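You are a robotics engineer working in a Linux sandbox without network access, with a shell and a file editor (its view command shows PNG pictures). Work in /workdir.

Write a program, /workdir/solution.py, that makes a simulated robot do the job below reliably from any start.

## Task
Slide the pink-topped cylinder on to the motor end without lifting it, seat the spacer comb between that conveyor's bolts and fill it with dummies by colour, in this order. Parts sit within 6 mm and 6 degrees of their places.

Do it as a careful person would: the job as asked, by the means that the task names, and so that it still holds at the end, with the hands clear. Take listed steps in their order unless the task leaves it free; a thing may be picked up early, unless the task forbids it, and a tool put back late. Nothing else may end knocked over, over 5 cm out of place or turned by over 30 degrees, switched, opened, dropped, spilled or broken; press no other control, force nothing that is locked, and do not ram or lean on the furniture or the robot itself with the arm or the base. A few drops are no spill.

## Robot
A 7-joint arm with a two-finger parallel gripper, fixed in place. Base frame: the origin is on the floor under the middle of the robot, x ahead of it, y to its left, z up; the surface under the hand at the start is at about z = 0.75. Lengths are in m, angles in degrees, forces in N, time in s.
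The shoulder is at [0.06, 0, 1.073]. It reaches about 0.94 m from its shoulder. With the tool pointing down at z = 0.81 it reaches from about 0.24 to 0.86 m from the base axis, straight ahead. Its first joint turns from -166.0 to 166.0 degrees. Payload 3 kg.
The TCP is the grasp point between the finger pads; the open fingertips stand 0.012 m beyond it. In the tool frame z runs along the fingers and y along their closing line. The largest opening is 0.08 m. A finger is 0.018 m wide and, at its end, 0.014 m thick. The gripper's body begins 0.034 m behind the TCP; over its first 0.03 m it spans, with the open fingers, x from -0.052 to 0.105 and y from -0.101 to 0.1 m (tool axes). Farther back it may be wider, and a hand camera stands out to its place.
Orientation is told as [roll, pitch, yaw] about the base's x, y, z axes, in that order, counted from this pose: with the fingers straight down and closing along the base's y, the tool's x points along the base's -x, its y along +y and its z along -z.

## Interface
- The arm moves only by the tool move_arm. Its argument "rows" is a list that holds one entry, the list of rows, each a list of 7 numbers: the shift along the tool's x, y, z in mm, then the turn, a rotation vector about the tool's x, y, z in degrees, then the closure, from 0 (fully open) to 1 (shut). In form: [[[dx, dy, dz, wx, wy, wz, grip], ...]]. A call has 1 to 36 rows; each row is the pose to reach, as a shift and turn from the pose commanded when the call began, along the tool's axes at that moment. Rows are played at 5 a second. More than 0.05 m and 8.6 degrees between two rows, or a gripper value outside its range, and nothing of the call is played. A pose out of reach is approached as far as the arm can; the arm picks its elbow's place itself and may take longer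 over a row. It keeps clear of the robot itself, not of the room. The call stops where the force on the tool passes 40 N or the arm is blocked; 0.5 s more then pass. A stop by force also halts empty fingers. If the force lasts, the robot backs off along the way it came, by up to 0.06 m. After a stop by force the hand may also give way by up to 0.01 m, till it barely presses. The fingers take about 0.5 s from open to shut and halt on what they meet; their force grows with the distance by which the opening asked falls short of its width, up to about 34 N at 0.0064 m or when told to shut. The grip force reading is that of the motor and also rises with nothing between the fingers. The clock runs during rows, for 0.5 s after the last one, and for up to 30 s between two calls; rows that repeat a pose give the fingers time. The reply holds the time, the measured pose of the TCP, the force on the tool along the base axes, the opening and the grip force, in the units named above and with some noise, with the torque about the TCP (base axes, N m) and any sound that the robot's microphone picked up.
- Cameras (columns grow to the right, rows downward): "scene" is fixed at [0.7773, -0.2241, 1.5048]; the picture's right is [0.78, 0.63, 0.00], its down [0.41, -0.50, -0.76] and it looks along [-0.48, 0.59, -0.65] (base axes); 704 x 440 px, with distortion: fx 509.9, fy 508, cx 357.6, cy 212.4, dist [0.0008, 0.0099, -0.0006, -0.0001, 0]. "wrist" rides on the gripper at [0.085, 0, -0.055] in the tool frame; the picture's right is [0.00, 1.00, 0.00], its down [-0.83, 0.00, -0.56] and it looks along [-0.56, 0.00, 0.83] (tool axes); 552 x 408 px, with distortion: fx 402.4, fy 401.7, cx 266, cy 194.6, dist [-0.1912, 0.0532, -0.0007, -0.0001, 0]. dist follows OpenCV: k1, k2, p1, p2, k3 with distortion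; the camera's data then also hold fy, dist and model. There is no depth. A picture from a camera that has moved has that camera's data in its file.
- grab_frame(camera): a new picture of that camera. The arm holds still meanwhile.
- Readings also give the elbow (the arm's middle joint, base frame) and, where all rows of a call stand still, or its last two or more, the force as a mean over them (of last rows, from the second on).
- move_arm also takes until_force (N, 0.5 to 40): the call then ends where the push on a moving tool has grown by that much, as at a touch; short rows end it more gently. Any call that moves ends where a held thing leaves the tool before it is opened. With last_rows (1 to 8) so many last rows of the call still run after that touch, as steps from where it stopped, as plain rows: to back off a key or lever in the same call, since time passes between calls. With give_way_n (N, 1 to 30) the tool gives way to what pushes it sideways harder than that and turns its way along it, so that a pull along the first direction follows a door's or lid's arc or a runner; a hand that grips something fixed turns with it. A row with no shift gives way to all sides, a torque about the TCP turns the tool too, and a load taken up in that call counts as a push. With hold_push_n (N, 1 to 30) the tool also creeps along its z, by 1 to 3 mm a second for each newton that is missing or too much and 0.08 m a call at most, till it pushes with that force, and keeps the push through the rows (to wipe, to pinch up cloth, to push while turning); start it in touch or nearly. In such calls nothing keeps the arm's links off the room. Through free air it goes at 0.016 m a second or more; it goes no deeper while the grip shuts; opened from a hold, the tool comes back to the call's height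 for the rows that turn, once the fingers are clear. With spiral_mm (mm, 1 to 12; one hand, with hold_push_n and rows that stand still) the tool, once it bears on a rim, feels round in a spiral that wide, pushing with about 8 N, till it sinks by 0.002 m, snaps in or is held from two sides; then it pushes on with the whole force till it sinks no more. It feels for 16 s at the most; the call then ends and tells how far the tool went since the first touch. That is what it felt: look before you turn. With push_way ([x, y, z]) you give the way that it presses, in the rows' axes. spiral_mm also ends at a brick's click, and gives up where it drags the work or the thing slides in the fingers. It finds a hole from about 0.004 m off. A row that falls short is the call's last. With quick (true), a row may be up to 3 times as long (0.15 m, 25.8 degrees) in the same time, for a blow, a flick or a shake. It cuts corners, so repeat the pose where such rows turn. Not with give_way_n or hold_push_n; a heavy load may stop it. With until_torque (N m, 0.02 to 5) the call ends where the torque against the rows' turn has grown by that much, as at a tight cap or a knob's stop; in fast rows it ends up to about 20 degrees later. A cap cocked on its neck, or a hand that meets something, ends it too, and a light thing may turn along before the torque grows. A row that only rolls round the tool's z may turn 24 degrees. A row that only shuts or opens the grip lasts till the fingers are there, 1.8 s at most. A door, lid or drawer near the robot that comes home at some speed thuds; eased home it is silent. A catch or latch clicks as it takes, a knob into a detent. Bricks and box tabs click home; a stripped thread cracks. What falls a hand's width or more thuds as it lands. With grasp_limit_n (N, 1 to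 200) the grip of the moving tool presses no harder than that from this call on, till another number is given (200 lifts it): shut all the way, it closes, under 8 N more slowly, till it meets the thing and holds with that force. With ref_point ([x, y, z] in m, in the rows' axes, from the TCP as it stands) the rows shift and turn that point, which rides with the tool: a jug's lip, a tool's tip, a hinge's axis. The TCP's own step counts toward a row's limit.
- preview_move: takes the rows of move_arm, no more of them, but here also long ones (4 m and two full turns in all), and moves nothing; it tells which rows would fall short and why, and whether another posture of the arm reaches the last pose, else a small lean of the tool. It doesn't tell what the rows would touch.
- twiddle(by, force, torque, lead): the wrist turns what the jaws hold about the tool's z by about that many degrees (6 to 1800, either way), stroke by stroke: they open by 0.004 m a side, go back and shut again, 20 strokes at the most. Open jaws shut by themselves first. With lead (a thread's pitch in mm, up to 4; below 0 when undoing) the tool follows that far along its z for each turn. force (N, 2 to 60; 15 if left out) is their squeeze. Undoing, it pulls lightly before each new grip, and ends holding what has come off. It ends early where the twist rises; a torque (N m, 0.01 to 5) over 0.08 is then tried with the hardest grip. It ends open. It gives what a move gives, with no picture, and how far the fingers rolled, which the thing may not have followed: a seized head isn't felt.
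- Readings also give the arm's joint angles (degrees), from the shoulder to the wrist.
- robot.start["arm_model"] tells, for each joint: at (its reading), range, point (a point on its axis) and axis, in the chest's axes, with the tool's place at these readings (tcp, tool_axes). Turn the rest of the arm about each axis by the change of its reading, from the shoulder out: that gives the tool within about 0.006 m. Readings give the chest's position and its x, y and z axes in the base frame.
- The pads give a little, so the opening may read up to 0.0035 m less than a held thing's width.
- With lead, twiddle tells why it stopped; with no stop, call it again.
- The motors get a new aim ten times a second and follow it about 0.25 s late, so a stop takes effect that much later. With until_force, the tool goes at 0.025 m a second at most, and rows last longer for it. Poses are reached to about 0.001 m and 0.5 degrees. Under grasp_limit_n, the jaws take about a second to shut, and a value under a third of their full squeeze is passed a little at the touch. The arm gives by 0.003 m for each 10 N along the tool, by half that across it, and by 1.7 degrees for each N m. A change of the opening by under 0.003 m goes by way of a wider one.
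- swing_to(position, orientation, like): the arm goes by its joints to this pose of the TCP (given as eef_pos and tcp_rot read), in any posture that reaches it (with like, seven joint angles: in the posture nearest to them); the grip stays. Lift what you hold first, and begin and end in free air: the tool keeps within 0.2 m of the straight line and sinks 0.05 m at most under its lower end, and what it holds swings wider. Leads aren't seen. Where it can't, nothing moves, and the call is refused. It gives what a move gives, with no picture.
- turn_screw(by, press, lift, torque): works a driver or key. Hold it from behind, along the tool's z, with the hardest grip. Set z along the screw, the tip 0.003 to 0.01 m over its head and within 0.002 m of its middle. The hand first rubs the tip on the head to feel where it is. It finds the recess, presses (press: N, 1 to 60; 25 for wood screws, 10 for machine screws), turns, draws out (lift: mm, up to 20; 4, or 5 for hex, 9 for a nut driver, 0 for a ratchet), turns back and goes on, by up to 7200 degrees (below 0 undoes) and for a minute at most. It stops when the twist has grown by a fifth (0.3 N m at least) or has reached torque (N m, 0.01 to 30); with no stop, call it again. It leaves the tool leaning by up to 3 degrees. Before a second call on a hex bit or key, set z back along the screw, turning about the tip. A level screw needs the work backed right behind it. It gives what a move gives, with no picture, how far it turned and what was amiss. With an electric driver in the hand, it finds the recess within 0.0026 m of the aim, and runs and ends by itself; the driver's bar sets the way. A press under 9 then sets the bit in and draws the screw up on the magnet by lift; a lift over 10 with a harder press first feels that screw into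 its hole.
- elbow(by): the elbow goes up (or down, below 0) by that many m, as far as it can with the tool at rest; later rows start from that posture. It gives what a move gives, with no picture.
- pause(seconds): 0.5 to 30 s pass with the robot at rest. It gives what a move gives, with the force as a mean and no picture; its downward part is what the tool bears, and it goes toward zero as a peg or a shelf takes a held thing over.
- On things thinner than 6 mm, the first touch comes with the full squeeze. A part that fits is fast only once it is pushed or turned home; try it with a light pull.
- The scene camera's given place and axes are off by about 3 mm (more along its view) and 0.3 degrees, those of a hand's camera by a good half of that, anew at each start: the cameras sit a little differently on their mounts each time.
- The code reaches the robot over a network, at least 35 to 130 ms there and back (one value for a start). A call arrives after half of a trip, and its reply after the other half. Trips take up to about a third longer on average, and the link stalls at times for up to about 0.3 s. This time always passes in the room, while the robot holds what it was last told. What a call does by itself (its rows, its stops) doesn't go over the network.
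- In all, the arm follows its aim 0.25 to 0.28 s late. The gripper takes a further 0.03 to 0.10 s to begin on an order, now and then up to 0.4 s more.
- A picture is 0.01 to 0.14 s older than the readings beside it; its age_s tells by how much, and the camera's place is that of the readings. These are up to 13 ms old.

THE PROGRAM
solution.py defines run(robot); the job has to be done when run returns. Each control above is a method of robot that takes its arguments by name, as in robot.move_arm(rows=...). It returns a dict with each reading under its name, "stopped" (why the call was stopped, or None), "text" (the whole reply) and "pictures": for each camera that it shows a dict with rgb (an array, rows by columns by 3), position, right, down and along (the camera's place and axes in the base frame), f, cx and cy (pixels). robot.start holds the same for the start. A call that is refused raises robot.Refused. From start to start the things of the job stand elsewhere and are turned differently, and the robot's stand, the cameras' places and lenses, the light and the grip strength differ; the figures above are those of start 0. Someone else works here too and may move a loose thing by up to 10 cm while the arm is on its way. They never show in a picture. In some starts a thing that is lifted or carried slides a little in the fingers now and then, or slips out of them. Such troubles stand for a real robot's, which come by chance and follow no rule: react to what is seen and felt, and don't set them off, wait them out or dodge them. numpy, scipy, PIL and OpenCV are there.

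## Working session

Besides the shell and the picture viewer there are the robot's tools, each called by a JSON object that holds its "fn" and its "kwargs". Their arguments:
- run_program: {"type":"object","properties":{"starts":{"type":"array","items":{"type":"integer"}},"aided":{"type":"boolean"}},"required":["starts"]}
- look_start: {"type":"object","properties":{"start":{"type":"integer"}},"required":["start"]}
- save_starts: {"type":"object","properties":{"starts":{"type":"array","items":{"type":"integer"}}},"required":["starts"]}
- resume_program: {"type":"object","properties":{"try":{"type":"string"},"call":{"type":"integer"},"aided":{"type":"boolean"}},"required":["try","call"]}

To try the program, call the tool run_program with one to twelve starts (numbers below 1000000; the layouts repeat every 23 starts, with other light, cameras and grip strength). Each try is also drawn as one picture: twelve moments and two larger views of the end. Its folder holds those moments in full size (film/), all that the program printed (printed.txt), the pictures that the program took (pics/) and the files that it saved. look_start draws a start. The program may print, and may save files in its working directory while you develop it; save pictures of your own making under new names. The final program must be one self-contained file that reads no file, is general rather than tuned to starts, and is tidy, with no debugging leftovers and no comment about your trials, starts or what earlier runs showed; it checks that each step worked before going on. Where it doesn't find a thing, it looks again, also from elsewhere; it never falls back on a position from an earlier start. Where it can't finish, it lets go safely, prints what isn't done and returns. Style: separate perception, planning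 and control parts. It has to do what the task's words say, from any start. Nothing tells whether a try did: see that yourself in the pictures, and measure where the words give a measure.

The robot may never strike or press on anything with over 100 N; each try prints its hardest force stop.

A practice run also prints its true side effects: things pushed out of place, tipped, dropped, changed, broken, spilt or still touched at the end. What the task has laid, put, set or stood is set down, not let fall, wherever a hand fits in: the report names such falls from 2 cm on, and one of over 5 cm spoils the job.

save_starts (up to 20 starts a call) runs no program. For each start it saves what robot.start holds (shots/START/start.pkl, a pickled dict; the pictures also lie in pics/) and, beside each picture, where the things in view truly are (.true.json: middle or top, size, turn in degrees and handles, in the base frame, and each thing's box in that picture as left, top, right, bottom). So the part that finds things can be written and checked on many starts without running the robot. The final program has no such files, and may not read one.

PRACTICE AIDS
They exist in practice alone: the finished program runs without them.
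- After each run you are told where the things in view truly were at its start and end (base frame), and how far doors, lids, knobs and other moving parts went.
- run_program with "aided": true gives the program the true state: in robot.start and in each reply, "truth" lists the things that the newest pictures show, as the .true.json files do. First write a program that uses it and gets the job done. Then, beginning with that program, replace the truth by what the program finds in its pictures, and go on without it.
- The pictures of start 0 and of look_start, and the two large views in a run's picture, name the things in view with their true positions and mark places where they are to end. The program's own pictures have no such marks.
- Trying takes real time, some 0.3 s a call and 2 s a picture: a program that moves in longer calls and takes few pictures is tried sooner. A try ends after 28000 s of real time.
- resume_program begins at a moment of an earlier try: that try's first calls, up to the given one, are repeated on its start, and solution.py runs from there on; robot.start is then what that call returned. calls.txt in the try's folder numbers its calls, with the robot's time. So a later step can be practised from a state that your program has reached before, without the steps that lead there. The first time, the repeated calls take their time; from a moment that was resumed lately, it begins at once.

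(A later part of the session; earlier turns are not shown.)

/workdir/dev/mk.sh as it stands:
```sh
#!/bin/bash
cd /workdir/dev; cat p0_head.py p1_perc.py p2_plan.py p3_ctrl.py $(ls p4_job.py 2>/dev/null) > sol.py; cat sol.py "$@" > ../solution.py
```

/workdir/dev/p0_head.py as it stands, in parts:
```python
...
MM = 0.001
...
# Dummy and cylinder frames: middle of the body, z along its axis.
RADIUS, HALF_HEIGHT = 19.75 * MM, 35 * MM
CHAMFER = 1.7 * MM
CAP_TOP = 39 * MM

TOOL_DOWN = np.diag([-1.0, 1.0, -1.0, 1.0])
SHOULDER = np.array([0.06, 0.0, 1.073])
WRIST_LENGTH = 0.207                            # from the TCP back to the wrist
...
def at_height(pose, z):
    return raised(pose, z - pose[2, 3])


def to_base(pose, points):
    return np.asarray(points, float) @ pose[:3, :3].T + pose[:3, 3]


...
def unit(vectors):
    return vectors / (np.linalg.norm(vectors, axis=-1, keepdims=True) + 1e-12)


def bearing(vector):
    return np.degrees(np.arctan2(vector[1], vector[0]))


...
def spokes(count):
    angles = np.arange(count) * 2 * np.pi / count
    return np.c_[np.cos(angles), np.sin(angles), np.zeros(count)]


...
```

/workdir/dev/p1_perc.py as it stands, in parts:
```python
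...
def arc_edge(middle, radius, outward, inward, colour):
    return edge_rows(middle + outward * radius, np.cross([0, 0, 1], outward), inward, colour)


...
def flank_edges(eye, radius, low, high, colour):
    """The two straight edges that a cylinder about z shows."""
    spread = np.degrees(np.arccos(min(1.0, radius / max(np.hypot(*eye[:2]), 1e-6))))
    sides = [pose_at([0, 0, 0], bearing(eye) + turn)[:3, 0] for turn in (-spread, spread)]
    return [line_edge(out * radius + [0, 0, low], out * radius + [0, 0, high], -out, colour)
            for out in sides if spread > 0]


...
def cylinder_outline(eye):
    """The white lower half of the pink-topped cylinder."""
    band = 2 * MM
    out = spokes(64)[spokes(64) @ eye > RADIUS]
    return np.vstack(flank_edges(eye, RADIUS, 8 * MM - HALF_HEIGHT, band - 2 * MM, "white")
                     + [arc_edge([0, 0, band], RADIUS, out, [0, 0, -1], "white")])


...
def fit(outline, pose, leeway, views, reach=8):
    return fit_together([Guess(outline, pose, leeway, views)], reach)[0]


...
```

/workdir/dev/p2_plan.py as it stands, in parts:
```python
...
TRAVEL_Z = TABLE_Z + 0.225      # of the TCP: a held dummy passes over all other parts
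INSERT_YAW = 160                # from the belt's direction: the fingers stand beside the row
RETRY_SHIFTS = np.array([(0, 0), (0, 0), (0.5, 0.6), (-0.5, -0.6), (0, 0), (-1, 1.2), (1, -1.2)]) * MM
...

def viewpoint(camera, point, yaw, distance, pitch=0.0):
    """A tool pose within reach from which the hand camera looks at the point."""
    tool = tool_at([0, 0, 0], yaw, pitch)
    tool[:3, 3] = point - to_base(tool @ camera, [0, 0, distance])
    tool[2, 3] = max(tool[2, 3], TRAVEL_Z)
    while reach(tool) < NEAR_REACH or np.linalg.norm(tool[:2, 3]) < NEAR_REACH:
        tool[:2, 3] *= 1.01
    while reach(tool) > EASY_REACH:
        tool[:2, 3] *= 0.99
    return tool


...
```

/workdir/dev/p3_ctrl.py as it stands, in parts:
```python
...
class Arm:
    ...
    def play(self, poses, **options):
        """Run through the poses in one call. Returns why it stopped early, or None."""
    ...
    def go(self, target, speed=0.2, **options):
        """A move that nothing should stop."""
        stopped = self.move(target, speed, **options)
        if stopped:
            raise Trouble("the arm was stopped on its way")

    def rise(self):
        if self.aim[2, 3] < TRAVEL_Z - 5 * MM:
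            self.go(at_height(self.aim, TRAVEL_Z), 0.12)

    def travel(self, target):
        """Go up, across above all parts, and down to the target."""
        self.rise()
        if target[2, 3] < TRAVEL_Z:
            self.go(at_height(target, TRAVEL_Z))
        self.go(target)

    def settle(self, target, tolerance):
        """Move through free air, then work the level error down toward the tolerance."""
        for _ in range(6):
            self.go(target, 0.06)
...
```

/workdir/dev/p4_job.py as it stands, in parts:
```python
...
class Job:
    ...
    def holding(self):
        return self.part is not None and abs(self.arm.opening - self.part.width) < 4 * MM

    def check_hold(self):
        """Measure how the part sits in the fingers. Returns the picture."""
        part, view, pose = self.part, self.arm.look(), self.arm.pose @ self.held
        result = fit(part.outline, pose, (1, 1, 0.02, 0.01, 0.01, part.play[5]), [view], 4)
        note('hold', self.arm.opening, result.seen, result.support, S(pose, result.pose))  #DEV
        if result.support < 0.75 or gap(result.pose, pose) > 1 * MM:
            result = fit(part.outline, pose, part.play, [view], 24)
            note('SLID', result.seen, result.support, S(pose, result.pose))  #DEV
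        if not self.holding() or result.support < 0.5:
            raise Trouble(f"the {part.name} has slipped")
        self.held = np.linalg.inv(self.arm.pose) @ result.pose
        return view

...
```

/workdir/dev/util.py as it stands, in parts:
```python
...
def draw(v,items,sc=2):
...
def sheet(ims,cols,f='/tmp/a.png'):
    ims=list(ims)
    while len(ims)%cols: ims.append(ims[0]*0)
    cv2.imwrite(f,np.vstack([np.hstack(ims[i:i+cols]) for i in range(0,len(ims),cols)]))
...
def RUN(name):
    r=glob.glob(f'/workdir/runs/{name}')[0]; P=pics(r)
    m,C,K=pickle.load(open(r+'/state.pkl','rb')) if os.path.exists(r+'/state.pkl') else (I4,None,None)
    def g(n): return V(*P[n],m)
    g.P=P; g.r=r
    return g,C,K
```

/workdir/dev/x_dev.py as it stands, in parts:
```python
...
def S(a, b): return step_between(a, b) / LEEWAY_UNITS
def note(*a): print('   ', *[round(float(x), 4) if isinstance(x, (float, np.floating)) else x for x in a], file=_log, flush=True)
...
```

```bash
cd /workdir/dev && python3 - <<'E'
s=open('p0_head.py').read()
s=s.replace('CHAMFER = 1.7 * MM','CHAMFER = 1.5 * MM').replace('RADIUS, HALF_HEIGHT = 19.75 * MM','RADIUS, HALF_HEIGHT = 19.55 * MM').replace('CAP_TOP = 39 * MM\n','CYLINDER_RADIUS, WHITE_TOP, CAP_TOP = 20.1 * MM, 3 * MM, 39 * MM\n')
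open('p0_head.py','w').write(s)
s=open('p1_perc.py').read()
a=s.index('    band = 2 * MM'); b=s.index('\n\n# ====',a)
s=s[:a]+'''    out = spokes(64)[spokes(64) @ eye > CYLINDER_RADIUS]
    return np.vstack(flank_edges(eye, CYLINDER_RADIUS, 8 * MM - HALF_HEIGHT, 0, "white")
                     + [arc_edge([0, 0, WHITE_TOP], CYLINDER_RADIUS, out, [0, 0, -1], "white")])
'''+s[b:]
open('p1_perc.py','w').write(s)
s=open('p2_plan.py').read()
s=s.replace('INSERT_YAW = 160','INSERT_YAW = 150')
s=s.replace('''def viewpoint(''','''def swivel(tool, elbow):
    """The angle by which the elbow has swung aside from its highest place."""
    axis = unit(to_base(tool, [0, 0, -WRIST_LENGTH]) - SHOULDER)
    side = unit(np.cross([0, 0, 1], axis))
    return abs(bearing(np.array([np.cross(axis, side), side]) @ (elbow - SHOULDER)))


def viewpoint(''')
open('p2_plan.py','w').write(s)
s=open('p3_ctrl.py').read()
s=s.replace('''        self.rise()
        if target[2, 3] < TRAVEL_Z:
            self.go(at_height(target, TRAVEL_Z))
        self.go(target)
''','''        self.rise()
        self.go(at_height(target, max(TRAVEL_Z, target[2, 3])))
        for _ in range(3):
            if swivel(self.pose, self.readings["elbow"]) > 12:
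                self.readings = self.robot.elbow(by=0.2)
        if target[2, 3] < TRAVEL_Z:
            self.go(target)
''')
open('p3_ctrl.py','w').write(s)
s=open('p4_job.py').read()
a=s.index('        result = fit(part.outline, pose, (1, 1, 0.02'); b=s.index('        if not self.holding() or result.support')
s=s[:a]+'''        result = fit(part.outline, pose, (2, 2, 0.3, 0.01, 0.01, part.play[5]), [view], 8)
        note('hold', self.arm.opening, result.seen, result.support, S(pose, result.pose))  #DEV
        if result.support < 0.85:
            slid = fit(part.outline, pose, part.play, [view], 24)
            note('SLID', result.support, slid.seen, slid.support, S(pose, slid.pose))  #DEV
            if slid.support > result.support + 0.1:
                result = slid
'''+s[b:]
open('p4_job.py','w').write(s)
E
cat > rep.py <<'E'
import sys,glob,re,numpy as np
for r in sorted(glob.glob(f'/workdir/runs/{sys.argv[1]}*'),key=lambda r:int(r.split('start')[-1])):
    L=open(r+'/log.txt').read().split('\n'); n=0; ev=[]; F=0; sup={}; low=[]; j3=0
    for l in L:
        if l[:1].isdigit(): n=int(l.split()[0])
        m=re.search(r'F \[([^\]]*)\]',l)
        if m: F=max(F,np.linalg.norm(eval(m.group(1))))
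        m=re.search(r'J \[([^\]]*)\]',l)
        if m: j3=max(j3,abs(int(m.group(1).split()[2])))
        w=l.split()
        if not w: continue
        if w[0] in('SLID','TROUBLE','LYING','NOTE') or 'sound' in l or 'reach' in l or 'leaves' in l or 'left' in l: ev.append(f'   {n} '+(l.strip() if not l[0].isdigit() else l[l.index(' J '):])[:130])
        if w[0] in('hold','hole','filled','seated','confirm'):
            s=float(l[:l.index('[')].split()[-1]); sup[w[0]]=min(sup.get(w[0],1),round(s,2))
        if w[0]=='lowered': v=[float(x) for x in l[l.index('[')+1:-1].split()]; low.append('%s%.1f/%.1f'%(w[1][0],np.hypot(*v[:2]),v[2]))
        if w[0]=='cyl': cyl=l.strip()
    print(r.split('/')[-1],'F%.0f J3 %d'%(F,j3),*[f'{k}={v}' for k,v in sup.items()],*low)
    for e in ev[:14]: print(e)
E
./mk.sh x_dev.py; python3 -c "import sol"
```

```text
(no output)
```

{"fn": "run_program", "kwargs": {"starts": [1,2,3,4,5,6,7,15]}}

```text
start 1: the program ran to its end; ended at 291 s after 192 calls; force stops 0; side effects: none; picture: runs/015_start1/film.png
truly, at the start (base frame, m): pink-topped cylinder middle [0.396, 0.734, 0.864], turned -45.0 degrees; spacer comb middle [0.339, 0.576, 0.771], turned -45.0 degrees; red dummy middle [0.453, 0.268, 0.785], turned -98.0 degrees; purple dummy middle [0.605, 0.29, 0.785], turned -112.0 degrees; purple dummy middle [0.428, 0.366, 0.785], turned -14.0 degrees; red dummy middle [0.516, 0.406, 0.785], turned -137.0 degrees; pink-spot cap middle [0.396, 0.734, 0.896], turned -45.0 degrees
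truly, at the end (base frame, m): pink-topped cylinder middle [0.693, 0.436, 0.864], turned -45.0 degrees; spacer comb middle [0.545, 0.582, 0.852], turned -45.0 degrees; red dummy middle [0.47, 0.657, 0.864], turned -93.0 degrees; purple dummy middle [0.571, 0.556, 0.864], turned -62.0 degrees; purple dummy middle [0.518, 0.608, 0.864], turned 20.0 degrees; red dummy middle [0.619, 0.508, 0.864], turned -80.0 degrees; pink-spot cap middle [0.693, 0.436, 0.896], turned -45.0 degrees; front drive wheel middle [0.712, 0.406, 0.801], turned to 0.0 degrees (shut 0.0, open 360.0); sensor lead middle [0.715, 0.393, 0.759]; control lead middle [0.789, 0.454, 0.788]; speed table note middle [0.735, 0.281, 0.751], its own corners [[0.663, 0.28, 0.75], [0.734, 0.209, 0.75], [0.808, 0.283, 0.75], [0.737, 0.354, 0.75]], 100% lying open; pin note middle [0.794, 0.354, 0.75], its own corners [[0.748, 0.367, 0.75], [0.822, 0.316, 0.75], [0.84, 0.342, 0.75], [0.765, 0.392, 0.75]], 100% lying open; rear drive wheel middle [0.882, 0.593, 0.801], turned to 0.0 degrees (shut 0.0, open 360.0); wiring list middle [0.893, 0.461, 0.75], turned -42.0 degrees
truly, parts that move: front drive wheel turns from 0 (shut) to 360 (open) degrees: 0 at the start, 0 to 0 on the way, 0 at the end; power switch turns from -11 (shut) to 11 (open) degrees: 11 at the start, 11 to 11 on the way, 11 at the end; front belt selector turns from -45 (shut) to 45 (open) degrees: 0 at the start, 0 to 0 on the way, 0 at the end; rear drive wheel turns from 0 (shut) to 360 (open) degrees: 0 at the start, 0 to 0 on the way, 0 at the end; rear belt selector turns from -45 (shut) to 45 (open) degrees: 0 at the start, 0 to 0 on the way, 0 at the end; front idler wheel turns from 0 (shut) to 360 (open) degrees: 0 at the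 start, 0 to 0 on the way, 0 at the end; rear idler wheel turns from 0 (shut) to 360 (open) degrees: 0 at the start, 0 to 0 on the way, 0 at the end
All done.

start 2: the program ran to its end; ended at 316 s after 211 calls; force stops 0; side effects: none; picture: runs/015_start2/film.png
truly, at the start (base frame, m): pink-topped cylinder middle [0.432, 0.628, 0.864], turned -45.0 degrees; spacer comb middle [0.3, 0.364, 0.771], turned 139.0 degrees; red dummy middle [0.485, 0.324, 0.785], turned -34.0 degrees; purple dummy middle [0.579, 0.139, 0.785], turned -89.0 degrees; purple dummy middle [0.639, 0.206, 0.785], turned 158.0 degrees; red dummy middle [0.48, 0.215, 0.785], turned 167.0 degrees; pink-spot cap middle [0.432, 0.628, 0.896], turned -45.0 degrees; front idler wheel middle [0.411, 0.636, 0.801], turned to 0.0 degrees (shut 0.0, open 360.0)
truly, at the end (base frame, m): pink-topped cylinder middle [0.728, 0.329, 0.864], turned -45.0 degrees; spacer comb middle [0.582, 0.474, 0.852], turned 135.0 degrees; red dummy middle [0.507, 0.549, 0.864], turned 8.0 degrees; purple dummy middle [0.556, 0.501, 0.864], turned -77.0 degrees; purple dummy middle [0.608, 0.448, 0.864], turned -136.0 degrees; red dummy middle [0.656, 0.4, 0.864], turned 169.0 degrees; pink-spot cap middle [0.728, 0.329, 0.896], turned -45.0 degrees; front drive wheel middle [0.747, 0.3, 0.801], turned to 0.0 degrees (shut 0.0, open 360.0); sensor lead middle [0.751, 0.287, 0.759]; control lead middle [0.825, 0.348, 0.788]; speed table note middle [0.771, 0.175, 0.751], its own corners [[0.698, 0.174, 0.75], [0.769, 0.103, 0.75], [0.843, 0.177, 0.75], [0.773, 0.248, 0.75]], 100% lying open; pin note middle [0.829, 0.248, 0.75], its own corners [[0.783, 0.261, 0.75], [0.858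, 0.21, 0.75], [0.875, 0.236, 0.75], [0.8, 0.286, 0.75]], 100% lying open; power switch middle [0.862, 0.141, 0.796], turned to 11.0 degrees (shut -11.0, open 11.0); front belt selector middle [0.826, 0.088, 0.802], turned to 0.0 degrees (shut -45.0, open 45.0); rear drive wheel middle [0.917, 0.487, 0.801], turned to 0.0 degrees (shut 0.0, open 360.0); wiring list middle [0.928, 0.355, 0.75], turned -42.0 degrees
truly, parts that move: front idler wheel turns from 0 (shut) to 360 (open) degrees: 0 at the start, 0 to 0 on the way, 0 at the end; front drive wheel turns from 0 (shut) to 360 (open) degrees: 0 at the start, 0 to 0 on the way, 0 at the end; power switch turns from -11 (shut) to 11 (open) degrees: 11 at the start, 11 to 11 on the way, 11 at the end; front belt selector turns from -45 (shut) to 45 (open) degrees: 0 at the start, 0 to 0 on the way, 0 at the end; rear belt selector turns from -45 (shut) to 45 (open) degrees: 0 at the start, 0 to 0 on the way, 0 at the end; rear drive wheel turns from 0 (shut) to 360 (open) degrees: 0 at the start, 0 to 0 on the way, 0 at the end; rear idler wheel turns from 0 (shut) to 360 (open) degrees: 0 at the start, 0 to 0 on the way, 0 at the end; speed dial turns from 0 (shut) to 180 (open) degrees: 90 at the start, 90 to 90 on the way, 90 at the end
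Trouble: the comb is no longer where it was seen.
Trouble: the arm was stopped on its way.
All done.

start 3: the program ran to its end; ended at 278 s after 187 calls; force stops 0; side effects: none; picture: runs/015_start3/film.png
truly, at the start (base frame, m): pink-topped cylinder middle [0.467, 0.593, 0.864], turned -45.0 degrees; spacer comb middle [0.401, 0.414, 0.771], turned -44.0 degrees; red dummy middle [0.522, 0.238, 0.785], turned 43.0 degrees; purple dummy middle [0.661, 0.031, 0.785], turned -26.0 degrees; purple dummy middle [0.668, 0.142, 0.785], turned -32.0 degrees; red dummy middle [0.557, 0.166, 0.785], turned -52.0 degrees; pink-spot cap middle [0.467, 0.593, 0.896], turned -45.0 degrees; front idler wheel middle [0.446, 0.601, 0.801], turned to 0.0 degrees (shut 0.0, open 360.0)
truly, at the end (base frame, m): pink-topped cylinder middle [0.763, 0.295, 0.864], turned -45.0 degrees; spacer comb middle [0.615, 0.44, 0.852], turned -45.0 degrees; red dummy middle [0.54, 0.516, 0.864], turned 44.0 degrees; purple dummy middle [0.641, 0.414, 0.864], turned -24.0 degrees; purple dummy middle [0.589, 0.467, 0.864], turned 1.0 degrees; red dummy middle [0.689, 0.366, 0.864], turned -54.0 degrees; pink-spot cap middle [0.763, 0.295, 0.896], turned -45.0 degrees; front drive wheel middle [0.782, 0.265, 0.801], turned to 0.0 degrees (shut 0.0, open 360.0); sensor lead middle [0.786, 0.252, 0.759]; control lead middle [0.86, 0.313, 0.788]; speed table note middle [0.806, 0.14, 0.751], its own corners [[0.734, 0.139, 0.75], [0.804, 0.068, 0.75], [0.879, 0.142, 0.75], [0.808, 0.213, 0.75]], 100% lying open; pin note middle [0.864, 0.213, 0.75], its own corners [[0.818, 0.226, 0.75], [0.893, 0.175, 0.75], [0.91, 0.201, 0.75], [0.836, 0.251, 0.75]],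 100% lying open; power switch middle [0.897, 0.106, 0.796], turned to 11.0 degrees (shut -11.0, open 11.0); front belt selector middle [0.861, 0.053, 0.802], turned to 0.0 degrees (shut -45.0, open 45.0); rear drive wheel middle [0.952, 0.452, 0.801], turned to 0.0 degrees (shut 0.0, open 360.0); wiring list middle [0.963, 0.32, 0.75], turned -42.0 degrees
truly, parts that move: front idler wheel turns from 0 (shut) to 360 (open) degrees: 0 at the start, 0 to 0 on the way, 0 at the end; front drive wheel turns from 0 (shut) to 360 (open) degrees: 0 at the start, 0 to 0 on the way, 0 at the end; power switch turns from -11 (shut) to 11 (open) degrees: 11 at the start, 11 to 11 on the way, 11 at the end; front belt selector turns from -45 (shut) to 45 (open) degrees: 0 at the start, 0 to 0 on the way, 0 at the end; rear belt selector turns from -45 (shut) to 45 (open) degrees: 0 at the start, 0 to 0 on the way, 0 at the end; rear drive wheel turns from 0 (shut) to 360 (open) degrees: 0 at the start, 0 to 0 on the way, 0 at the end; rear idler wheel turns from 0 (shut) to 360 (open) degrees: 0 at the start, 0 to 0 on the way, 0 at the end; speed dial turns from 0 (shut) to 180 (open) degrees: 90 at the start, 90 to 90 on the way, 90 at the end
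All done.

start 4: the program ran to its end; ended at 301 s after 193 calls; force stops 0; side effects: none; picture: runs/015_start4/film.png
truly, at the start (base frame, m): pink-topped cylinder middle [0.502, 0.628, 0.864], turned -45.0 degrees; spacer comb middle [0.411, 0.42, 0.771], turned -53.0 degrees; red dummy middle [0.755, 0.119, 0.785], turned -145.0 degrees; purple dummy middle [0.594, 0.144, 0.785], turned -25.0 degrees; purple dummy middle [0.678, 0.196, 0.785], turned -86.0 degrees; red dummy middle [0.552, 0.29, 0.785], turned -142.0 degrees; pink-spot cap middle [0.502, 0.628, 0.896], turned -45.0 degrees; front idler wheel middle [0.482, 0.636, 0.801], turned to 0.0 degrees (shut 0.0, open 360.0)
truly, at the end (base frame, m): pink-topped cylinder middle [0.798, 0.329, 0.864], turned -45.0 degrees; spacer comb middle [0.651, 0.475, 0.852], turned -45.0 degrees; red dummy middle [0.725, 0.402, 0.864], turned -109.0 degrees; purple dummy middle [0.677, 0.449, 0.864], turned -24.0 degrees; purple dummy middle [0.625, 0.501, 0.864], turned -56.0 degrees; red dummy middle [0.577, 0.551, 0.864], turned -144.0 degrees; pink-spot cap middle [0.798, 0.329, 0.896], turned -45.0 degrees; front drive wheel middle [0.818, 0.301, 0.801], turned to 0.0 degrees (shut 0.0, open 360.0); sensor lead middle [0.821, 0.288, 0.759]; control lead middle [0.895, 0.348, 0.788]; speed table note middle [0.841, 0.176, 0.751], its own corners [[0.769, 0.174, 0.75], [0.84, 0.103, 0.75], [0.914, 0.177, 0.75], [0.843, 0.248, 0.75]], 100% lying open; pin note middle [0.9, 0.249, 0.75], its own corners [[0.854, 0.261, 0.75], [0.928, 0.211, 0.75], [0.946, 0.237, 0.75], [0.871, 0.287, 0.75]], 100% lying open; rear drive wheel middle [0.988, 0.488, 0.801], turned to 0.0 degrees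 (shut 0.0, open 360.0); wiring list middle [0.999, 0.355, 0.75], turned -42.0 degrees; front idler wheel middle [0.482, 0.636, 0.801], turned to 0.0 degrees (shut 0.0, open 360.0)
truly, parts that move: front idler wheel turns from 0 (shut) to 360 (open) degrees: 0 at the start, 0 to 0 on the way, 0 at the end; front drive wheel turns from 0 (shut) to 360 (open) degrees: 0 at the start, 0 to 0 on the way, 0 at the end; front belt selector turns from -45 (shut) to 45 (open) degrees: 0 at the start, 0 to 0 on the way, 0 at the end; rear belt selector turns from -45 (shut) to 45 (open) degrees: 0 at the start, 0 to 0 on the way, 0 at the end; rear drive wheel turns from 0 (shut) to 360 (open) degrees: 0 at the start, 0 to 0 on the way, 0 at the end; rear idler wheel turns from 0 (shut) to 360 (open) degrees: 0 at the start, 0 to 0 on the way, 0 at the end; power switch turns from -11 (shut) to 11 (open) degrees: 11 at the start, 11 to 11 on the way, 11 at the end
All done.

start 5: the program ran to its end; ended at 280 s after 174 calls; force stops 0; side effects: none; picture: runs/015_start5/film.png
truly, at the start (base frame, m): pink-topped cylinder middle [0.396, 0.593, 0.864], turned -45.0 degrees; spacer comb middle [0.291, 0.381, 0.771], turned -19.0 degrees; red dummy middle [0.673, 0.068, 0.785], turned -100.0 degrees; purple dummy middle [0.443, 0.157, 0.785], turned 173.0 degrees; purple dummy middle [0.525, 0.235, 0.785], turned -172.0 degrees; red dummy middle [0.456, 0.28, 0.785], turned 37.0 degrees
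truly, at the end (base frame, m): pink-topped cylinder middle [0.693, 0.293, 0.864], turned -45.0 degrees; spacer comb middle [0.545, 0.439, 0.852], turned -45.0 degrees; red dummy middle [0.471, 0.515, 0.864], turned -61.0 degrees; purple dummy middle [0.572, 0.412, 0.864], turned 169.0 degrees; purple dummy middle [0.519, 0.467, 0.864], turned -91.0 degrees; red dummy middle [0.62, 0.365, 0.864], turned 71.0 degrees; pink-spot cap middle [0.693, 0.293, 0.896], turned -45.0 degrees; front drive wheel middle [0.712, 0.265, 0.801], turned to 0.0 degrees (shut 0.0, open 360.0); sensor lead middle [0.715, 0.252, 0.759]; control lead middle [0.789, 0.313, 0.788]; speed table note middle [0.735, 0.14, 0.751], its own corners [[0.663, 0.139, 0.75], [0.734, 0.068, 0.75], [0.808, 0.142, 0.75], [0.737, 0.213, 0.75]], 100% lying open; pin note middle [0.794, 0.213, 0.75], its own corners [[0.748, 0.225, 0.75], [0.822, 0.175, 0.75], [0.84, 0.201, 0.75], [0.765, 0.251, 0.75]], 100% lying open; front belt selector middle [0.791, 0.053, 0.802], turned to 0.0 degrees (shut -45.0, open 45.0); rear drive wheel middle [0.882, 0.452, 0.801], turned to 0.0 degrees (shut 0.0, open 360.0); wiring list middle [0.893, 0.32, 0.75], turned -42.0 degrees; front idler wheel middle [0.376, 0.601, 0.801], turned to 0.0 degrees (shut 0.0, open 360.0)
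truly, parts that move: front drive wheel turns from 0 (shut) to 360 (open) degrees: 0 at the start, 0 to 0 on the way, 0 at the end; power switch turns from -11 (shut) to 11 (open) degrees: 11 at the start, 11 to 11 on the way, 11 at the end; front belt selector turns from -45 (shut) to 45 (open) degrees: 0 at the start, 0 to 0 on the way, 0 at the end; rear belt selector turns from -45 (shut) to 45 (open) degrees: 0 at the start, 0 to 0 on the way, 0 at the end; rear drive wheel turns from 0 (shut) to 360 (open) degrees: 0 at the start, 0 to 0 on the way, 0 at the end; front idler wheel turns from 0 (shut) to 360 (open) degrees: 0 at the start, 0 to 0 on the way, 0 at the end; rear idler wheel turns from 0 (shut) to 360 (open) degrees: 0 at the start, 0 to 0 on the way, 0 at the end; speed dial turns from 0 (shut) to 180 (open) degrees: 90 at the start, 90 to 90 on the way, 90 at the end
All done.

start 6: the program ran to its end; ended at 274 s after 175 calls; force stops 0; side effects: none; picture: runs/015_start6/film.png
truly, at the start (base frame, m): pink-topped cylinder middle [0.396, 0.664, 0.864], turned -45.0 degrees; spacer comb middle [0.306, 0.488, 0.771], turned -50.0 degrees; red dummy middle [0.539, 0.212, 0.785], turned -60.0 degrees; purple dummy middle [0.47, 0.18, 0.785], turned 5.0 degrees; purple dummy middle [0.53, 0.316, 0.785], turned -91.0 degrees; red dummy middle [0.407, 0.321, 0.785], turned 116.0 degrees; pink-spot cap middle [0.396, 0.664, 0.896], turned -45.0 degrees; front idler wheel middle [0.376, 0.672, 0.801], turned to 0.0 degrees (shut 0.0, open 360.0)
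truly, at the end (base frame, m): pink-topped cylinder middle [0.693, 0.365, 0.864], turned -45.0 degrees; spacer comb middle [0.546, 0.51, 0.852], turned -45.0 degrees; red dummy middle [0.62, 0.436, 0.864], turned -57.0 degrees; purple dummy middle [0.571, 0.484, 0.864], turned 49.0 degrees; purple dummy middle [0.519, 0.537, 0.864], turned -37.0 degrees; red dummy middle [0.471, 0.586, 0.864], turned 112.0 degrees; pink-spot cap middle [0.693, 0.365, 0.896], turned -45.0 degrees; front drive wheel middle [0.712, 0.336, 0.801], turned to 0.0 degrees (shut 0.0, open 360.0); sensor lead middle [0.715, 0.323, 0.759]; control lead middle [0.789, 0.383, 0.788]; speed table note middle [0.735, 0.211, 0.751], its own corners [[0.663, 0.209, 0.75], [0.734, 0.139, 0.75], [0.808, 0.213, 0.75], [0.737, 0.283, 0.75]], 100% lying open; pin note middle [0.794, 0.284, 0.75], its own corners [[0.748, 0.296, 0.75], [0.822, 0.246, 0.75], [0.84, 0.272, 0.75], [0.765, 0.322, 0.75]], 100% lying open; rear drive wheel middle [0.882, 0.523, 0.801], turned to 0.0 degrees (shut 0.0, open 360.0); wiring list middle [0.893, 0.39, 0.75], turned -42.0 degrees
truly, parts that move: front idler wheel turns from 0 (shut) to 360 (open) degrees: 0 at the start, 0 to 0 on the way, 0 at the end; front drive wheel turns from 0 (shut) to 360 (open) degrees: 0 at the start, 0 to 0 on the way, 0 at the end; power switch turns from -11 (shut) to 11 (open) degrees: 11 at the start, 11 to 11 on the way, 11 at the end; front belt selector turns from -45 (shut) to 45 (open) degrees: 0 at the start, 0 to 0 on the way, 0 at the end; rear drive wheel turns from 0 (shut) to 360 (open) degrees: 0 at the start, 0 to 0 on the way, 0 at the end; rear idler wheel turns from 0 (shut) to 360 (open) degrees: 0 at the start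, 0 to 0 on the way, 0 at the end; rear belt selector turns from -45 (shut) to 45 (open) degrees: 0 at the start, 0 to 0 on the way, 0 at the end; jog button slides from 0 (shut) to 3 (open) mm: -0 at the start, -0 to -0 on the way, -0 at the end
All done.

start 7: the program ran to its end; ended at 325 s after 213 calls; force stops 0; side effects: none; picture: runs/015_start7/film.png
truly, at the start (base frame, m): pink-topped cylinder middle [0.65, 0.139, 0.864], turned -90.0 degrees; spacer comb middle [0.499, 0.054, 0.771], turned -89.0 degrees; red dummy middle [0.476, -0.181, 0.785], turned 119.0 degrees; purple dummy middle [0.382, -0.121, 0.785], turned -144.0 degrees; purple dummy middle [0.399, 0.031, 0.785], turned 162.0 degrees; red dummy middle [0.486, -0.318, 0.785], turned 118.0 degrees; front drive wheel middle [0.641, -0.316, 0.801], turned to 0.0 degrees (shut 0.0, open 360.0); front belt selector middle [0.546, -0.522, 0.802], turned to 0.0 degrees (shut -45.0, open 45.0); speed table note middle [0.569, -0.421, 0.751], its own corners [[0.517, -0.371, 0.75], [0.516, -0.471, 0.75], [0.621, -0.471, 0.75], [0.622, -0.371, 0.75]], 100% lying open; sensor lead middle [0.634, -0.328, 0.759]; power switch middle [0.609, -0.51, 0.796], turned to 11.0 degrees (shut -11.0, open 11.0); rear belt selector middle [0.546, -0.588, 0.802], turned to 0.0 degrees (shut -45.0, open 45.0); pin note middle [0.662, -0.411, 0.75], its own corners [[0.638, -0.369, 0.75], [0.655, -0.458, 0.75], [0.686, -0.452, 0.75], [0.668, -0.363, 0.75]], 100% lying open; control lead middle [0.729, -0.337, 0.788]
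truly, at the end (base frame, m): pink-topped cylinder middle [0.648, -0.283, 0.864], turned -90.0 degrees; spacer comb middle [0.647, -0.076, 0.852], turned -90.0 degrees; red dummy middle [0.647, 0.029, 0.864], turned 160.0 degrees; purple dummy middle [0.646, -0.113, 0.864], turned -146.0 degrees; purple dummy middle [0.647, -0.039, 0.864], turned 159.0 degrees; red dummy middle [0.648, -0.18, 0.864], turned 161.0 degrees; pink-spot cap middle [0.648, -0.283, 0.896], turned -90.0 degrees; front drive wheel middle [0.641, -0.316, 0.801], turned to 0.0 degrees (shut 0.0, open 360.0); sensor lead middle [0.634, -0.328, 0.759]; control lead middle [0.729, -0.337, 0.788]; speed table note middle [0.569, -0.421, 0.751], its own corners [[0.517, -0.371, 0.75], [0.516, -0.471, 0.75], [0.621, -0.471, 0.75], [0.622, -0.371, 0.75]], 100% lying open; pin note middle [0.662, -0.411, 0.75], its own corners [[0.638, -0.369, 0.75], [0.655, -0.458, 0.75], [0.686, -0.452, 0.75], [0.668, -0.363, 0.75]], 100% lying open; power switch middle [0.609, -0.51, 0.796], turned to 11.0 degrees (shut -11.0, open 11.0); front belt selector middle [0.546, -0.522, 0.802], turned to 0.0 degrees (shut -45.0, open 45.0); rear drive wheel middle [0.893, -0.304, 0.801], turned to 0.0 degrees (shut 0.0, open 360.0); wiring list middle [0.807, -0.405, 0.75], turned -87.0 degrees
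truly, parts that move: front drive wheel turns from 0 (shut) to 360 (open) degrees: 0 at the start, 0 to 0 on the way, 0 at the end; front belt selector turns from -45 (shut) to 45 (open) degrees: 0 at the start, 0 to 0 on the way, 0 at the end; power switch turns from -11 (shut) to 11 (open) degrees: 11 at the start, 11 to 11 on the way, 11 at the end; rear belt selector turns from -45 (shut) to 45 (open) degrees: 0 at the start, 0 to 0 on the way, 0 at the end; rear drive wheel turns from 0 (shut) to 360 (open) degrees: 0 at the start, 0 to 0 on the way, 0 at the end; front idler wheel turns from 0 (shut) to 360 (open) degrees: 0 at the start, 0 to 0 on the way, 0 at the end; rear idler wheel turns from 0 (shut) to 360 (open) degrees: 0 at the start, 0 to 0 on the way, 0 at the end; speed dial turns from 0 (shut) to 180 (open) degrees: 90 at the start, 90 to 90 on the way, 90 at the end
Trouble: the arm was stopped on its way.
Trouble: the arm was stopped on its way.
All done.

start 15: the program ran to its end; ended at 265 s after 173 calls; force stops 0; side effects: none; picture: runs/015_start15/film.png
truly, at the start (base frame, m): pink-topped cylinder middle [0.502, 0.628, 0.864], turned -45.0 degrees; spacer comb middle [0.436, 0.356, 0.771], turned 175.0 degrees; red dummy middle [0.602, 0.204, 0.785], turned 7.0 degrees; purple dummy middle [0.753, 0.199, 0.785], turned -41.0 degrees; purple dummy middle [0.672, 0.239, 0.785], turned 125.0 degrees; red dummy middle [0.691, 0.111, 0.785], turned 103.0 degrees
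truly, at the end (base frame, m): pink-topped cylinder middle [0.798, 0.329, 0.864], turned -45.0 degrees; spacer comb middle [0.652, 0.473, 0.852], turned 135.0 degrees; red dummy middle [0.578, 0.549, 0.864], turned 54.0 degrees; purple dummy middle [0.679, 0.448, 0.864], turned 20.0 degrees; purple dummy middle [0.626, 0.501, 0.864], turned -159.0 degrees; red dummy middle [0.726, 0.401, 0.864], turned 99.0 degrees; pink-spot cap middle [0.798, 0.329, 0.896], turned -45.0 degrees; front drive wheel middle [0.818, 0.3, 0.801], turned to 0.0 degrees (shut 0.0, open 360.0); sensor lead middle [0.821, 0.287, 0.759]; control lead middle [0.895, 0.348, 0.788]; speed table note middle [0.841, 0.175, 0.751], its own corners [[0.769, 0.174, 0.75], [0.84, 0.103, 0.75], [0.914, 0.177, 0.75], [0.843, 0.248, 0.75]], 100% lying open; pin note middle [0.9, 0.248, 0.75], its own corners [[0.854, 0.261, 0.75], [0.929, 0.21, 0.75], [0.946, 0.236, 0.75], [0.871, 0.286, 0.75]], 100% lying open; power switch middle [0.933, 0.141, 0.796], turned to 11.0 degrees (shut -11.0, open 11.0); rear drive wheel middle [0.988, 0.487, 0.801], turned to 0.0 degrees (shut 0.0, open 360.0); wiring list middle [0.999, 0.355, 0.75], turned -42.0 degrees; front idler wheel middle [0.482, 0.636, 0.801], turned to 0.0 degrees (shut 0.0, open 360.0)
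truly, parts that move: front drive wheel turns from 0 (shut) to 360 (open) degrees: 0 at the start, 0 to 0 on the way, 0 at the end; power switch turns from -11 (shut) to 11 (open) degrees: 11 at the start, 11 to 11 on the way, 11 at the end; front belt selector turns from -45 (shut) to 45 (open) degrees: 0 at the start, 0 to 0 on the way, 0 at the end; rear belt selector turns from -45 (shut) to 45 (open) degrees: 0 at the start, 0 to 0 on the way, 0 at the end; rear drive wheel turns from 0 (shut) to 360 (open) degrees: 0 at the start, 0 to 0 on the way, 0 at the end; front idler wheel turns from 0 (shut) to 360 (open) degrees: 0 at the start, 0 to 0 on the way, 0 at the end; rear idler wheel turns from 0 (shut) to 360 (open) degrees: 0 at the start, 0 to 0 on the way, 0 at the end; jog button slides from 0 (shut) to 3 (open) mm: -0 at the start, -0 to -0 on the way, -0 at the end
All done.
```

```bash
cd /workdir/dev; python3 rep.py 015
```

```text
015_start1 F5 J3 28 confirm=0.94 hold=0.8 seated=1 hole=0.9 filled=0.81 c1.0/0.7 r1.0/0.2 p0.2/0.2 p1.1/0.0 r0.7/0.1
   6  J [ 47  37 -19  78  12  67 -69]  {'out of reach, approached as far as the arm can': 'row 1'}
   7  J [ 47  37 -19  78  12  67 -69]  {'out of reach, approached as far as the arm can': 'row 1'}
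   8  J [ 47  37 -19  78  12  67 -69]  {'out of reach, approached as far as the arm can': 'row 1'}
   11  J [ 49  28 -15  92   8  61 -14]  {'out of reach, approached as far as the arm can': 'row 1'}
   102 SLID 0.8197 61 0.8361 [-0.13  0.06 -0.94 -0.15 -0.13 -0.  ]
   130 SLID 0.8136 59 0.8136 [-0.23 -0.15  0.05 -0.08 -0.06 -0.  ]
   154 SLID 0.8333 60 0.9667 [ 2.24  0.19 -1.06  0.68  2.61  0.  ]
   156 SLID 0.8333 60 0.8333 [-1.46  0.3   0.32  0.05 -2.47  0.  ]
   185 SLID 0.8 60 0.8167 [ 0.04  0.11 -0.34  0.27  0.12  0.  ]
015_start2 F3 J3 37 confirm=0.03 hold=0.77 seated=0.04 hole=0.89 filled=0.12 c0.3/0.3 r0.7/-0.1 p0.7/0.2 p0.7/-0.6 r0.6/-0.1
   6  J [ 34  32 -14  86   8  63 -76]  {'out of reach, approached as far as the arm can': 'row 1'}
   23  J [ 84  28 -27  95  14  61  48]  {'out of reach, approached as far as the arm can': 'row 1'}
   24  J [66 26 -6 95  3 60 54]  {'out of reach, approached as far as the arm can': 'row 1'}
   56 TROUBLE the comb is no longer where it was seen
   63  J [ 50 -34   8 149   5  65  10]  {'out of reach, approached as far as the arm can': 'row 1'}
   108 SLID 0.8136 59 0.8305 [-0.1  -0.03 -0.23 -0.22 -0.15  0.  ]
   138 SLID 0.8333 60 0.8167 [-0.28 -0.04  0.6   0.31 -0.43 -0.  ]
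   156  J [ 38  22 -19 112  10  48 -34] stopped in row 9: the held thing left the tool;  {'stopped in row 9': 'the held thing left the to
   156 TROUBLE the arm was stopped on its way
   176 SLID 0.8136 60 0.9167 [ 1.19  0.55 -1.71  0.61  3.46  0.  ]
   178 SLID 0.7705 59 0.8475 [-2.5   0.42  1.67 -0.04 -3.65 -0.  ]
   199  J [ 39  35  -6  82   4  63 -74]  {'out of reach, approached as far as the arm can': 'row 1'}
   203 SLID 0.8 60 0.8167 [-0.19  0.06 -0.44 -0.21  0.01  0.  ]
015_start3 F4 J3 29 confirm=0.91 hold=0.77 seated=1 hole=0.89 filled=0.83 c0.7/-0.1 r0.6/-0.2 p0.5/-0.2 p0.7/-0.9 r0.4/0.0
   4  J [ 46 -35  -8 137  -4  78  10]  {'out of reach, approached as far as the arm can': 'row 1'}
   9  J [ 30  27  -9  94   4  60 -24]  {'out of reach, approached as far as the arm can': 'row 1'}
   95 SLID 0.7869 61 0.8197 [ 0.61 -0.32 -0.72 -0.04 -0.01  0.  ]
   123 SLID 0.8387 62 0.8065 [ 0.28 -0.4  -0.63  0.08 -0.32 -0.  ]
   148 SLID 0.7869 63 0.9206 [ 2.03 -0.28 -1.76  0.8   2.77 -0.  ]
   150 SLID 0.7705 62 0.8387 [-1.64  0.37  1.33 -0.33 -2.89  0.  ]
   160  J [ 37 -27 -20 142 -10  64 -21]  {'out of reach, approached as far as the arm can': 'row 1'}
   174  J [ 31  37  -1  79   0  64 -75]  {'out of reach, approached as far as the arm can': 'row 1'}
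   178 SLID 0.8361 62 0.8387 [ 0.44  0.46 -0.57 -0.01 -0.35  0.  ]
015_start4 F4 J3 30 confirm=0.98 hold=0.8 seated=1 hole=0.89 filled=0.81 c0.6/-0.1 r1.1/0.1 p1.0/-0.8 p0.1/-0.5 r0.1/0.3
   4  J [ 52 -36 -13 137  -7  78  12]  {'out of reach, approached as far as the arm can': 'row 1'}
   7  J [ 34  47 -21  62  16  74 -80]  {'out of reach, approached as far as the arm can': 'row 1'}
   8  J [ 34  47 -21  62  16  74 -80]  {'out of reach, approached as far as the arm can': 'row 1'}
   9  J [ 34  47 -21  62  16  74 -80]  {'out of reach, approached as far as the arm can': 'row 1'}
   12  J [ 40  37 -22  79  14  66 -28]  {'out of reach, approached as far as the arm can': 'row 1'}
   13  J [ 40  37 -22  79  14  66 -28]  {'out of reach, approached as far as the arm can': 'row 1'}
   14  J [ 40  37 -22  79  14  66 -28]  {'out of reach, approached as far as the arm can': 'row 1'}
   29  J [ 68  32 -14  86   8  63  46]  {'out of reach, approached as far as the arm can': 'row 1'}
   102 SLID 0.8361 62 0.8548 [ 0.24  0.11 -0.59  0.01 -0.27 -0.  ]
   152 SLID 0.8333 60 0.8167 [-0.02  0.04 -0.31  0.37 -0.83  0.  ]
   168  J [ 22  33 -15  86   9  62 -64]  {'out of reach, approached as far as the arm can': 'row 1'}
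   182 SLID 0.8033 61 0.8197 [ 0.55 -0.1  -0.76  0.05 -0.28 -0.  ]
015_start5 F5 J3 32 confirm=0.96 hold=0.76 seated=1 hole=0.9 filled=0.83 c0.6/-0.4 r0.5/0.3 p0.5/-0.1 p0.5/-0.5 r0.6/0.1
   94 SLID 0.8167 60 0.8167 [-0.16 -0.03 -0.25 -0.3   0.01  0.  ]
   118 SLID 0.8 61 0.7869 [-0.25  0.07 -0.27 -0.23 -0.29 -0.  ]
   141 SLID 0.8361 62 0.9516 [ 1.97 -0.84 -1.8   0.5   3.3   0.  ]
   143 SLID 0.7581 62 0.8387 [-1.71  0.91  1.17 -0.22 -2.86  0.  ]
   151  J [ 36 -40 -16 152 -11  67 -17]  {'out of reach, approached as far as the arm can': 'row 1'}
   168 SLID 0.8167 60 0.8167 [-0.02 -0.02 -0.52  0.09  0.34 -0.  ]
015_start6 F5 J3 32 confirm=0.94 hold=0.8 seated=1 hole=0.89 filled=0.83 c1.0/-0.3 r0.4/0.0 p0.3/-0.3 p0.6/-0.6 r0.3/-0.3
   6  J [ 47  30 -24  91  13  62 -75]  {'out of reach, approached as far as the arm can': 'row 1'}
   7  J [ 47  30 -24  91  13  62 -75]  {'out of reach, approached as far as the arm can': 'row 1'}
   8  J [ 47  30 -24  91  13  62 -75]  {'out of reach, approached as far as the arm can': 'row 1'}
   11  J [ 44  22 -14 101   6  57 -18]  {'out of reach, approached as far as the arm can': 'row 1'}
   95 SLID 0.8 61 0.8033 [-0.07  0.   -0.87 -0.08 -0.33  0.  ]
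   119 SLID 0.8167 60 0.8333 [-0.07  0.14 -0.34  0.19 -0.35  0.  ]
   141 SLID 0.8475 61 0.9672 [ 2.15 -1.38 -1.38  0.7   2.53 -0.  ]
   143 SLID 0.8361 60 0.8333 [-1.69  0.19  0.8  -0.2  -2.52  0.  ]
   151  J [ 38 -33  -9 148  -5  64 -12]  {'out of reach, approached as far as the arm can': 'row 1'}
   168 SLID 0.8136 60 0.8167 [ 0.31 -0.27 -0.4   0.29 -0.52 -0.  ]
015_start7 F5 J3 35 confirm=0.96 hold=0.78 seated=0.12 hole=0.88 filled=0.13 c0.4/0.1 r0.5/0.0 p0.7/0.2 p0.3/-0.7 r0.5/0.2
   4  J [  1 -37  -9 138  -6  78   4]  {'out of reach, approached as far as the arm can': 'row 1'}
   60  J [ 10  -3  -2 148   0  34   7] stopped in row 9: the held thing left the tool;  {'stopped in row 9': 'the held thing left the to
   60 TROUBLE the arm was stopped on its way
   110 SLID 0.8167 61 0.8197 [ 0.34 -0.01 -0.3  -0.3   0.08 -0.  ]
   118  J [-36 -46  -3 157  -2  69 -37]  {'out of reach, approached as far as the arm can': 'row 1'}
   129  J [ -4 -21  11 166   7  34 -64] stopped in row 9: the held thing left the tool;  {'stopped in row 9': 'the held thing left the to
   129 TROUBLE the arm was stopped on its way
   151 SLID 0.8033 61 0.8197 [ 0.25  0.17 -0.41  0.06 -0.08  0.  ]
   159  J [-32 -46  -7 157  -5  69 -35]  {'out of reach, approached as far as the arm can': 'row 1'}
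   174 SLID 0.8475 59 1.0 [ 2.24 -0.97 -1.84  0.5   3.23 -0.  ]
   176 SLID 0.7797 60 0.8333 [-2.04  0.36  1.11 -0.25 -3.25  0.  ]
   189  J [-24 -46 -14 156 -11  70 -30]  {'out of reach, approached as far as the arm can': 'row 1'}
   190  J [-36 -45  -3 157  -2  69 -38]  {'out of reach, approached as far as the arm can': 'row 1'}
   207 SLID 0.8197 61 0.8197 [-0.03  0.05 -0.51  0.18 -0.02 -0.  ]
015_start15 F5 J3 16 confirm=0.93 hold=0.81 seated=1 hole=0.89 filled=0.81 c0.8/0.2 r0.6/0.3 p0.6/-0.1 p0.8/0.4 r0.3/0.3
   92 SLID 0.8333 60 0.8333 [-0.48  0.19  0.11 -0.07 -0.13 -0.  ]
   117 SLID 0.8103 57 0.7895 [-1.02 -0.47  0.99  0.28 -0.18  0.  ]
   141 SLID 0.8167 60 0.8167 [-1.3   0.19  0.19  0.51 -0.68 -0.  ]
   167 SLID 0.8305 59 0.8305 [-0.27  0.33 -0.31  0.16 -0.07 -0.  ]
```

```bash
cd /workdir/runs; f(){ sed -e 's/ T \[[^]]*\]//' -e 's/ J \[[^]]*\]//' | cut -c1-140; }; grep -B4 -A3 'TROUBLE the arm was' 015_start7/log.txt 015_start2/log.txt -h | f; grep -h -A14 '^60 time' 015_start7/texts.txt | tail -n 4; grep -h -i 'sound\|thud\|click' 015*/texts.txt | sort | uniq -c; grep -h 'dummies' 015_start7/log.txt 015_start2/log.txt | sed 's/array//g' | cut -c1-200; cd ../dev; cat > t10.py <<'E'
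from util import *
g,C,K=RUN('015_start7'); h,_,_=RUN('015_start2')
ks=sorted(g.P); nx=lambda n,i=0:[k for k in ks if k>n][i]
sheet([draw(v,[],.93) for v in (g(nx(60,2)),g(nx(129,1)),h(56),g(174),g(176),g(ks[-1]))],3)
E
python3 t10.py
```

```text
58 move 3  t 93.8 [498.6  56.4 784.9] [-0.1, -0.3, 1.0] F [0.1, -1.0, 0.0] w 0.0079 40.9  
59 grab_frame
    hold 0.0079 194 0.9897 [-0.95 -0.18  0.19  0.   -0.   -0.05]
60 move 13  t 96.5 [498.3  55.8 916.7] [-0.1, -0.5, 1.0] F [0.2, 0.9, 0.1] w 0.0 32.3 stopped in row 9: the held thing left the tool;  {'sto
    TROUBLE the arm was stopped on its way
61 move 3  t 97.8 [497.6  55.6 915.3] [-0.2, -0.3, 1.0] F [0.8, 1.0, -0.4] w 0.0241 0.2  
62 move 5  t 99.5 [496.7  56.4 973.7] [-0.2, -0.3, 1.0] F [0.5, 0.0, -1.1] w 0.0241 0.0  
63 move 7  t 101.5 [578.2 -75.5 992.9] [0.1, -0.1, 0.0] F [-0.1, -0.2, 0.1] w 0.0241 0.1  
--
127 move 3  t 196.9 [398.3  31.6 801.2] [0.0, 0.0, 64.3] F [-0.1, 0.8, 0.0] w 0.0384 41.2  
128 grab_frame
    hold 0.0384 60 1.0 [ 0.18  0.92  0.02 -0.    0.    0.  ]
129 move 12  t 199.2 [396.8  31.5 918.6] [-0.3, -0.2, 64.3] F [-1.7, 0.0, 0.9] w 0.0 30.8 stopped in row 9: the held thing left the tool;  {
    TROUBLE the arm was stopped on its way
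130 move 3  t 200.8 [397.6  31.2 917.8] [-0.1, -0.1, 64.3] F [0.6, 0.0, -0.3] w 0.0551 0.0  
131 move 5  t 202.4 [397.2  31.7 974. ] [-0.1, -0.1, 64.3] F [-0.4, -0.2, -0.2] w 0.0551 0.1  
132 move 10  t 205.0 [583.2 -61.8 992.9] [0.1, 0.0, 20.2] F [-1.3, 0.0, -0.8] w 0.0551 0.0  
--
154 move 3  t 231.4 [639.9 204.3 800.6] [0.0, 0.1, 47.7] F [0.5, -0.4, 0.8] w 0.039 36.9  
155 grab_frame
    hold 0.039 61 0.9836 [-0.01 -1.18  0.12  0.    0.   -0.  ]
156 move 12  t 233.8 [639.2 204.8 934.8] [0.0, 0.0, 47.7] F [-0.3, 0.5, 2.2] w 0.0 28.7 stopped in row 9: the held thing left the tool;  {'s
    TROUBLE the arm was stopped on its way
157 move 3  t 235.2 [638.3 204.8 933.9] [0.0, 0.0, 47.7] F [-0.7, -0.8, 0.2] w 0.0548 0.0  
158 move 4  t 236.5 [639.5 204.1 973.8] [0.0, 0.0, 47.7] F [-0.9, -0.8, -0.3] w 0.0548 0.0  
159 move 9  t 238.9 [577.4 387.8 993.5] [-0.1, 0.0, 65.1] F [-0.6, 0.0, -0.5] w 0.0548 0.1  
chest axes: [[1.0, 0.0, 0.0], [0.0, 1.0, 0.0], [0.0, 0.0, 1.0]]
stopped in row 9: the held thing left the tool; the commanded pose is now the measured one
61 time: 97.8
eef_pos: [0.4976, 0.0556, 0.9153]
    dummies {'red': [(([ 0.24, -0.16]), 0.98), (([ 0.11, -0.17]), 1.0)], 'purple': [(([-0.11, -0.25]), 1.0), (([ 0.05, -0.26]), 1.0)]}
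    dummies {'red': [(([ 0.24, -0.16]), 0.96)], 'purple': [(([-0.11, -0.25]), 1.0), (([ 0.05, -0.26]), 1.0)]}
    dummies {'red': [(([ 0.24, -0.16]), 0.97)], 'purple': [(([-0.11, -0.25]), 1.0), (([ 0.05, -0.27]), 1.0)]}
    dummies {'red': [(([ 0.24, -0.16]), 0.95)], 'purple': [(([ 0.05, -0.26]), 1.0)]}
    dummies {'red': [(([ 0.24, -0.16]), 0.96)], 'purple': []}
    dummies {'red': [(([ 0.04, -0.18]), 1.0), (([ 0.11, -0.26]), 1.0)], 'purple': [(([ 0.24, -0.24]), 1.0), (([ 0.23, -0.15]), 0.97)]}
    dummies {'red': [(([ 0.11, -0.26]), 1.0)], 'purple': [(([ 0.23, -0.15]), 0.96), (([ 0.24, -0.24]), 1.0)]}
    dummies {'red': [(([ 0.11, -0.26]), 1.0)], 'purple': [(([ 0.23, -0.15]), 0.97)]}
    dummies {'red': [(([ 0.11, -0.26]), 1.0)], 'purple': [(([ 0.24, -0.15]), 0.98)]}
    dummies {'red': [(([ 0.11, -0.26]), 1.0)], 'purple': []}
```

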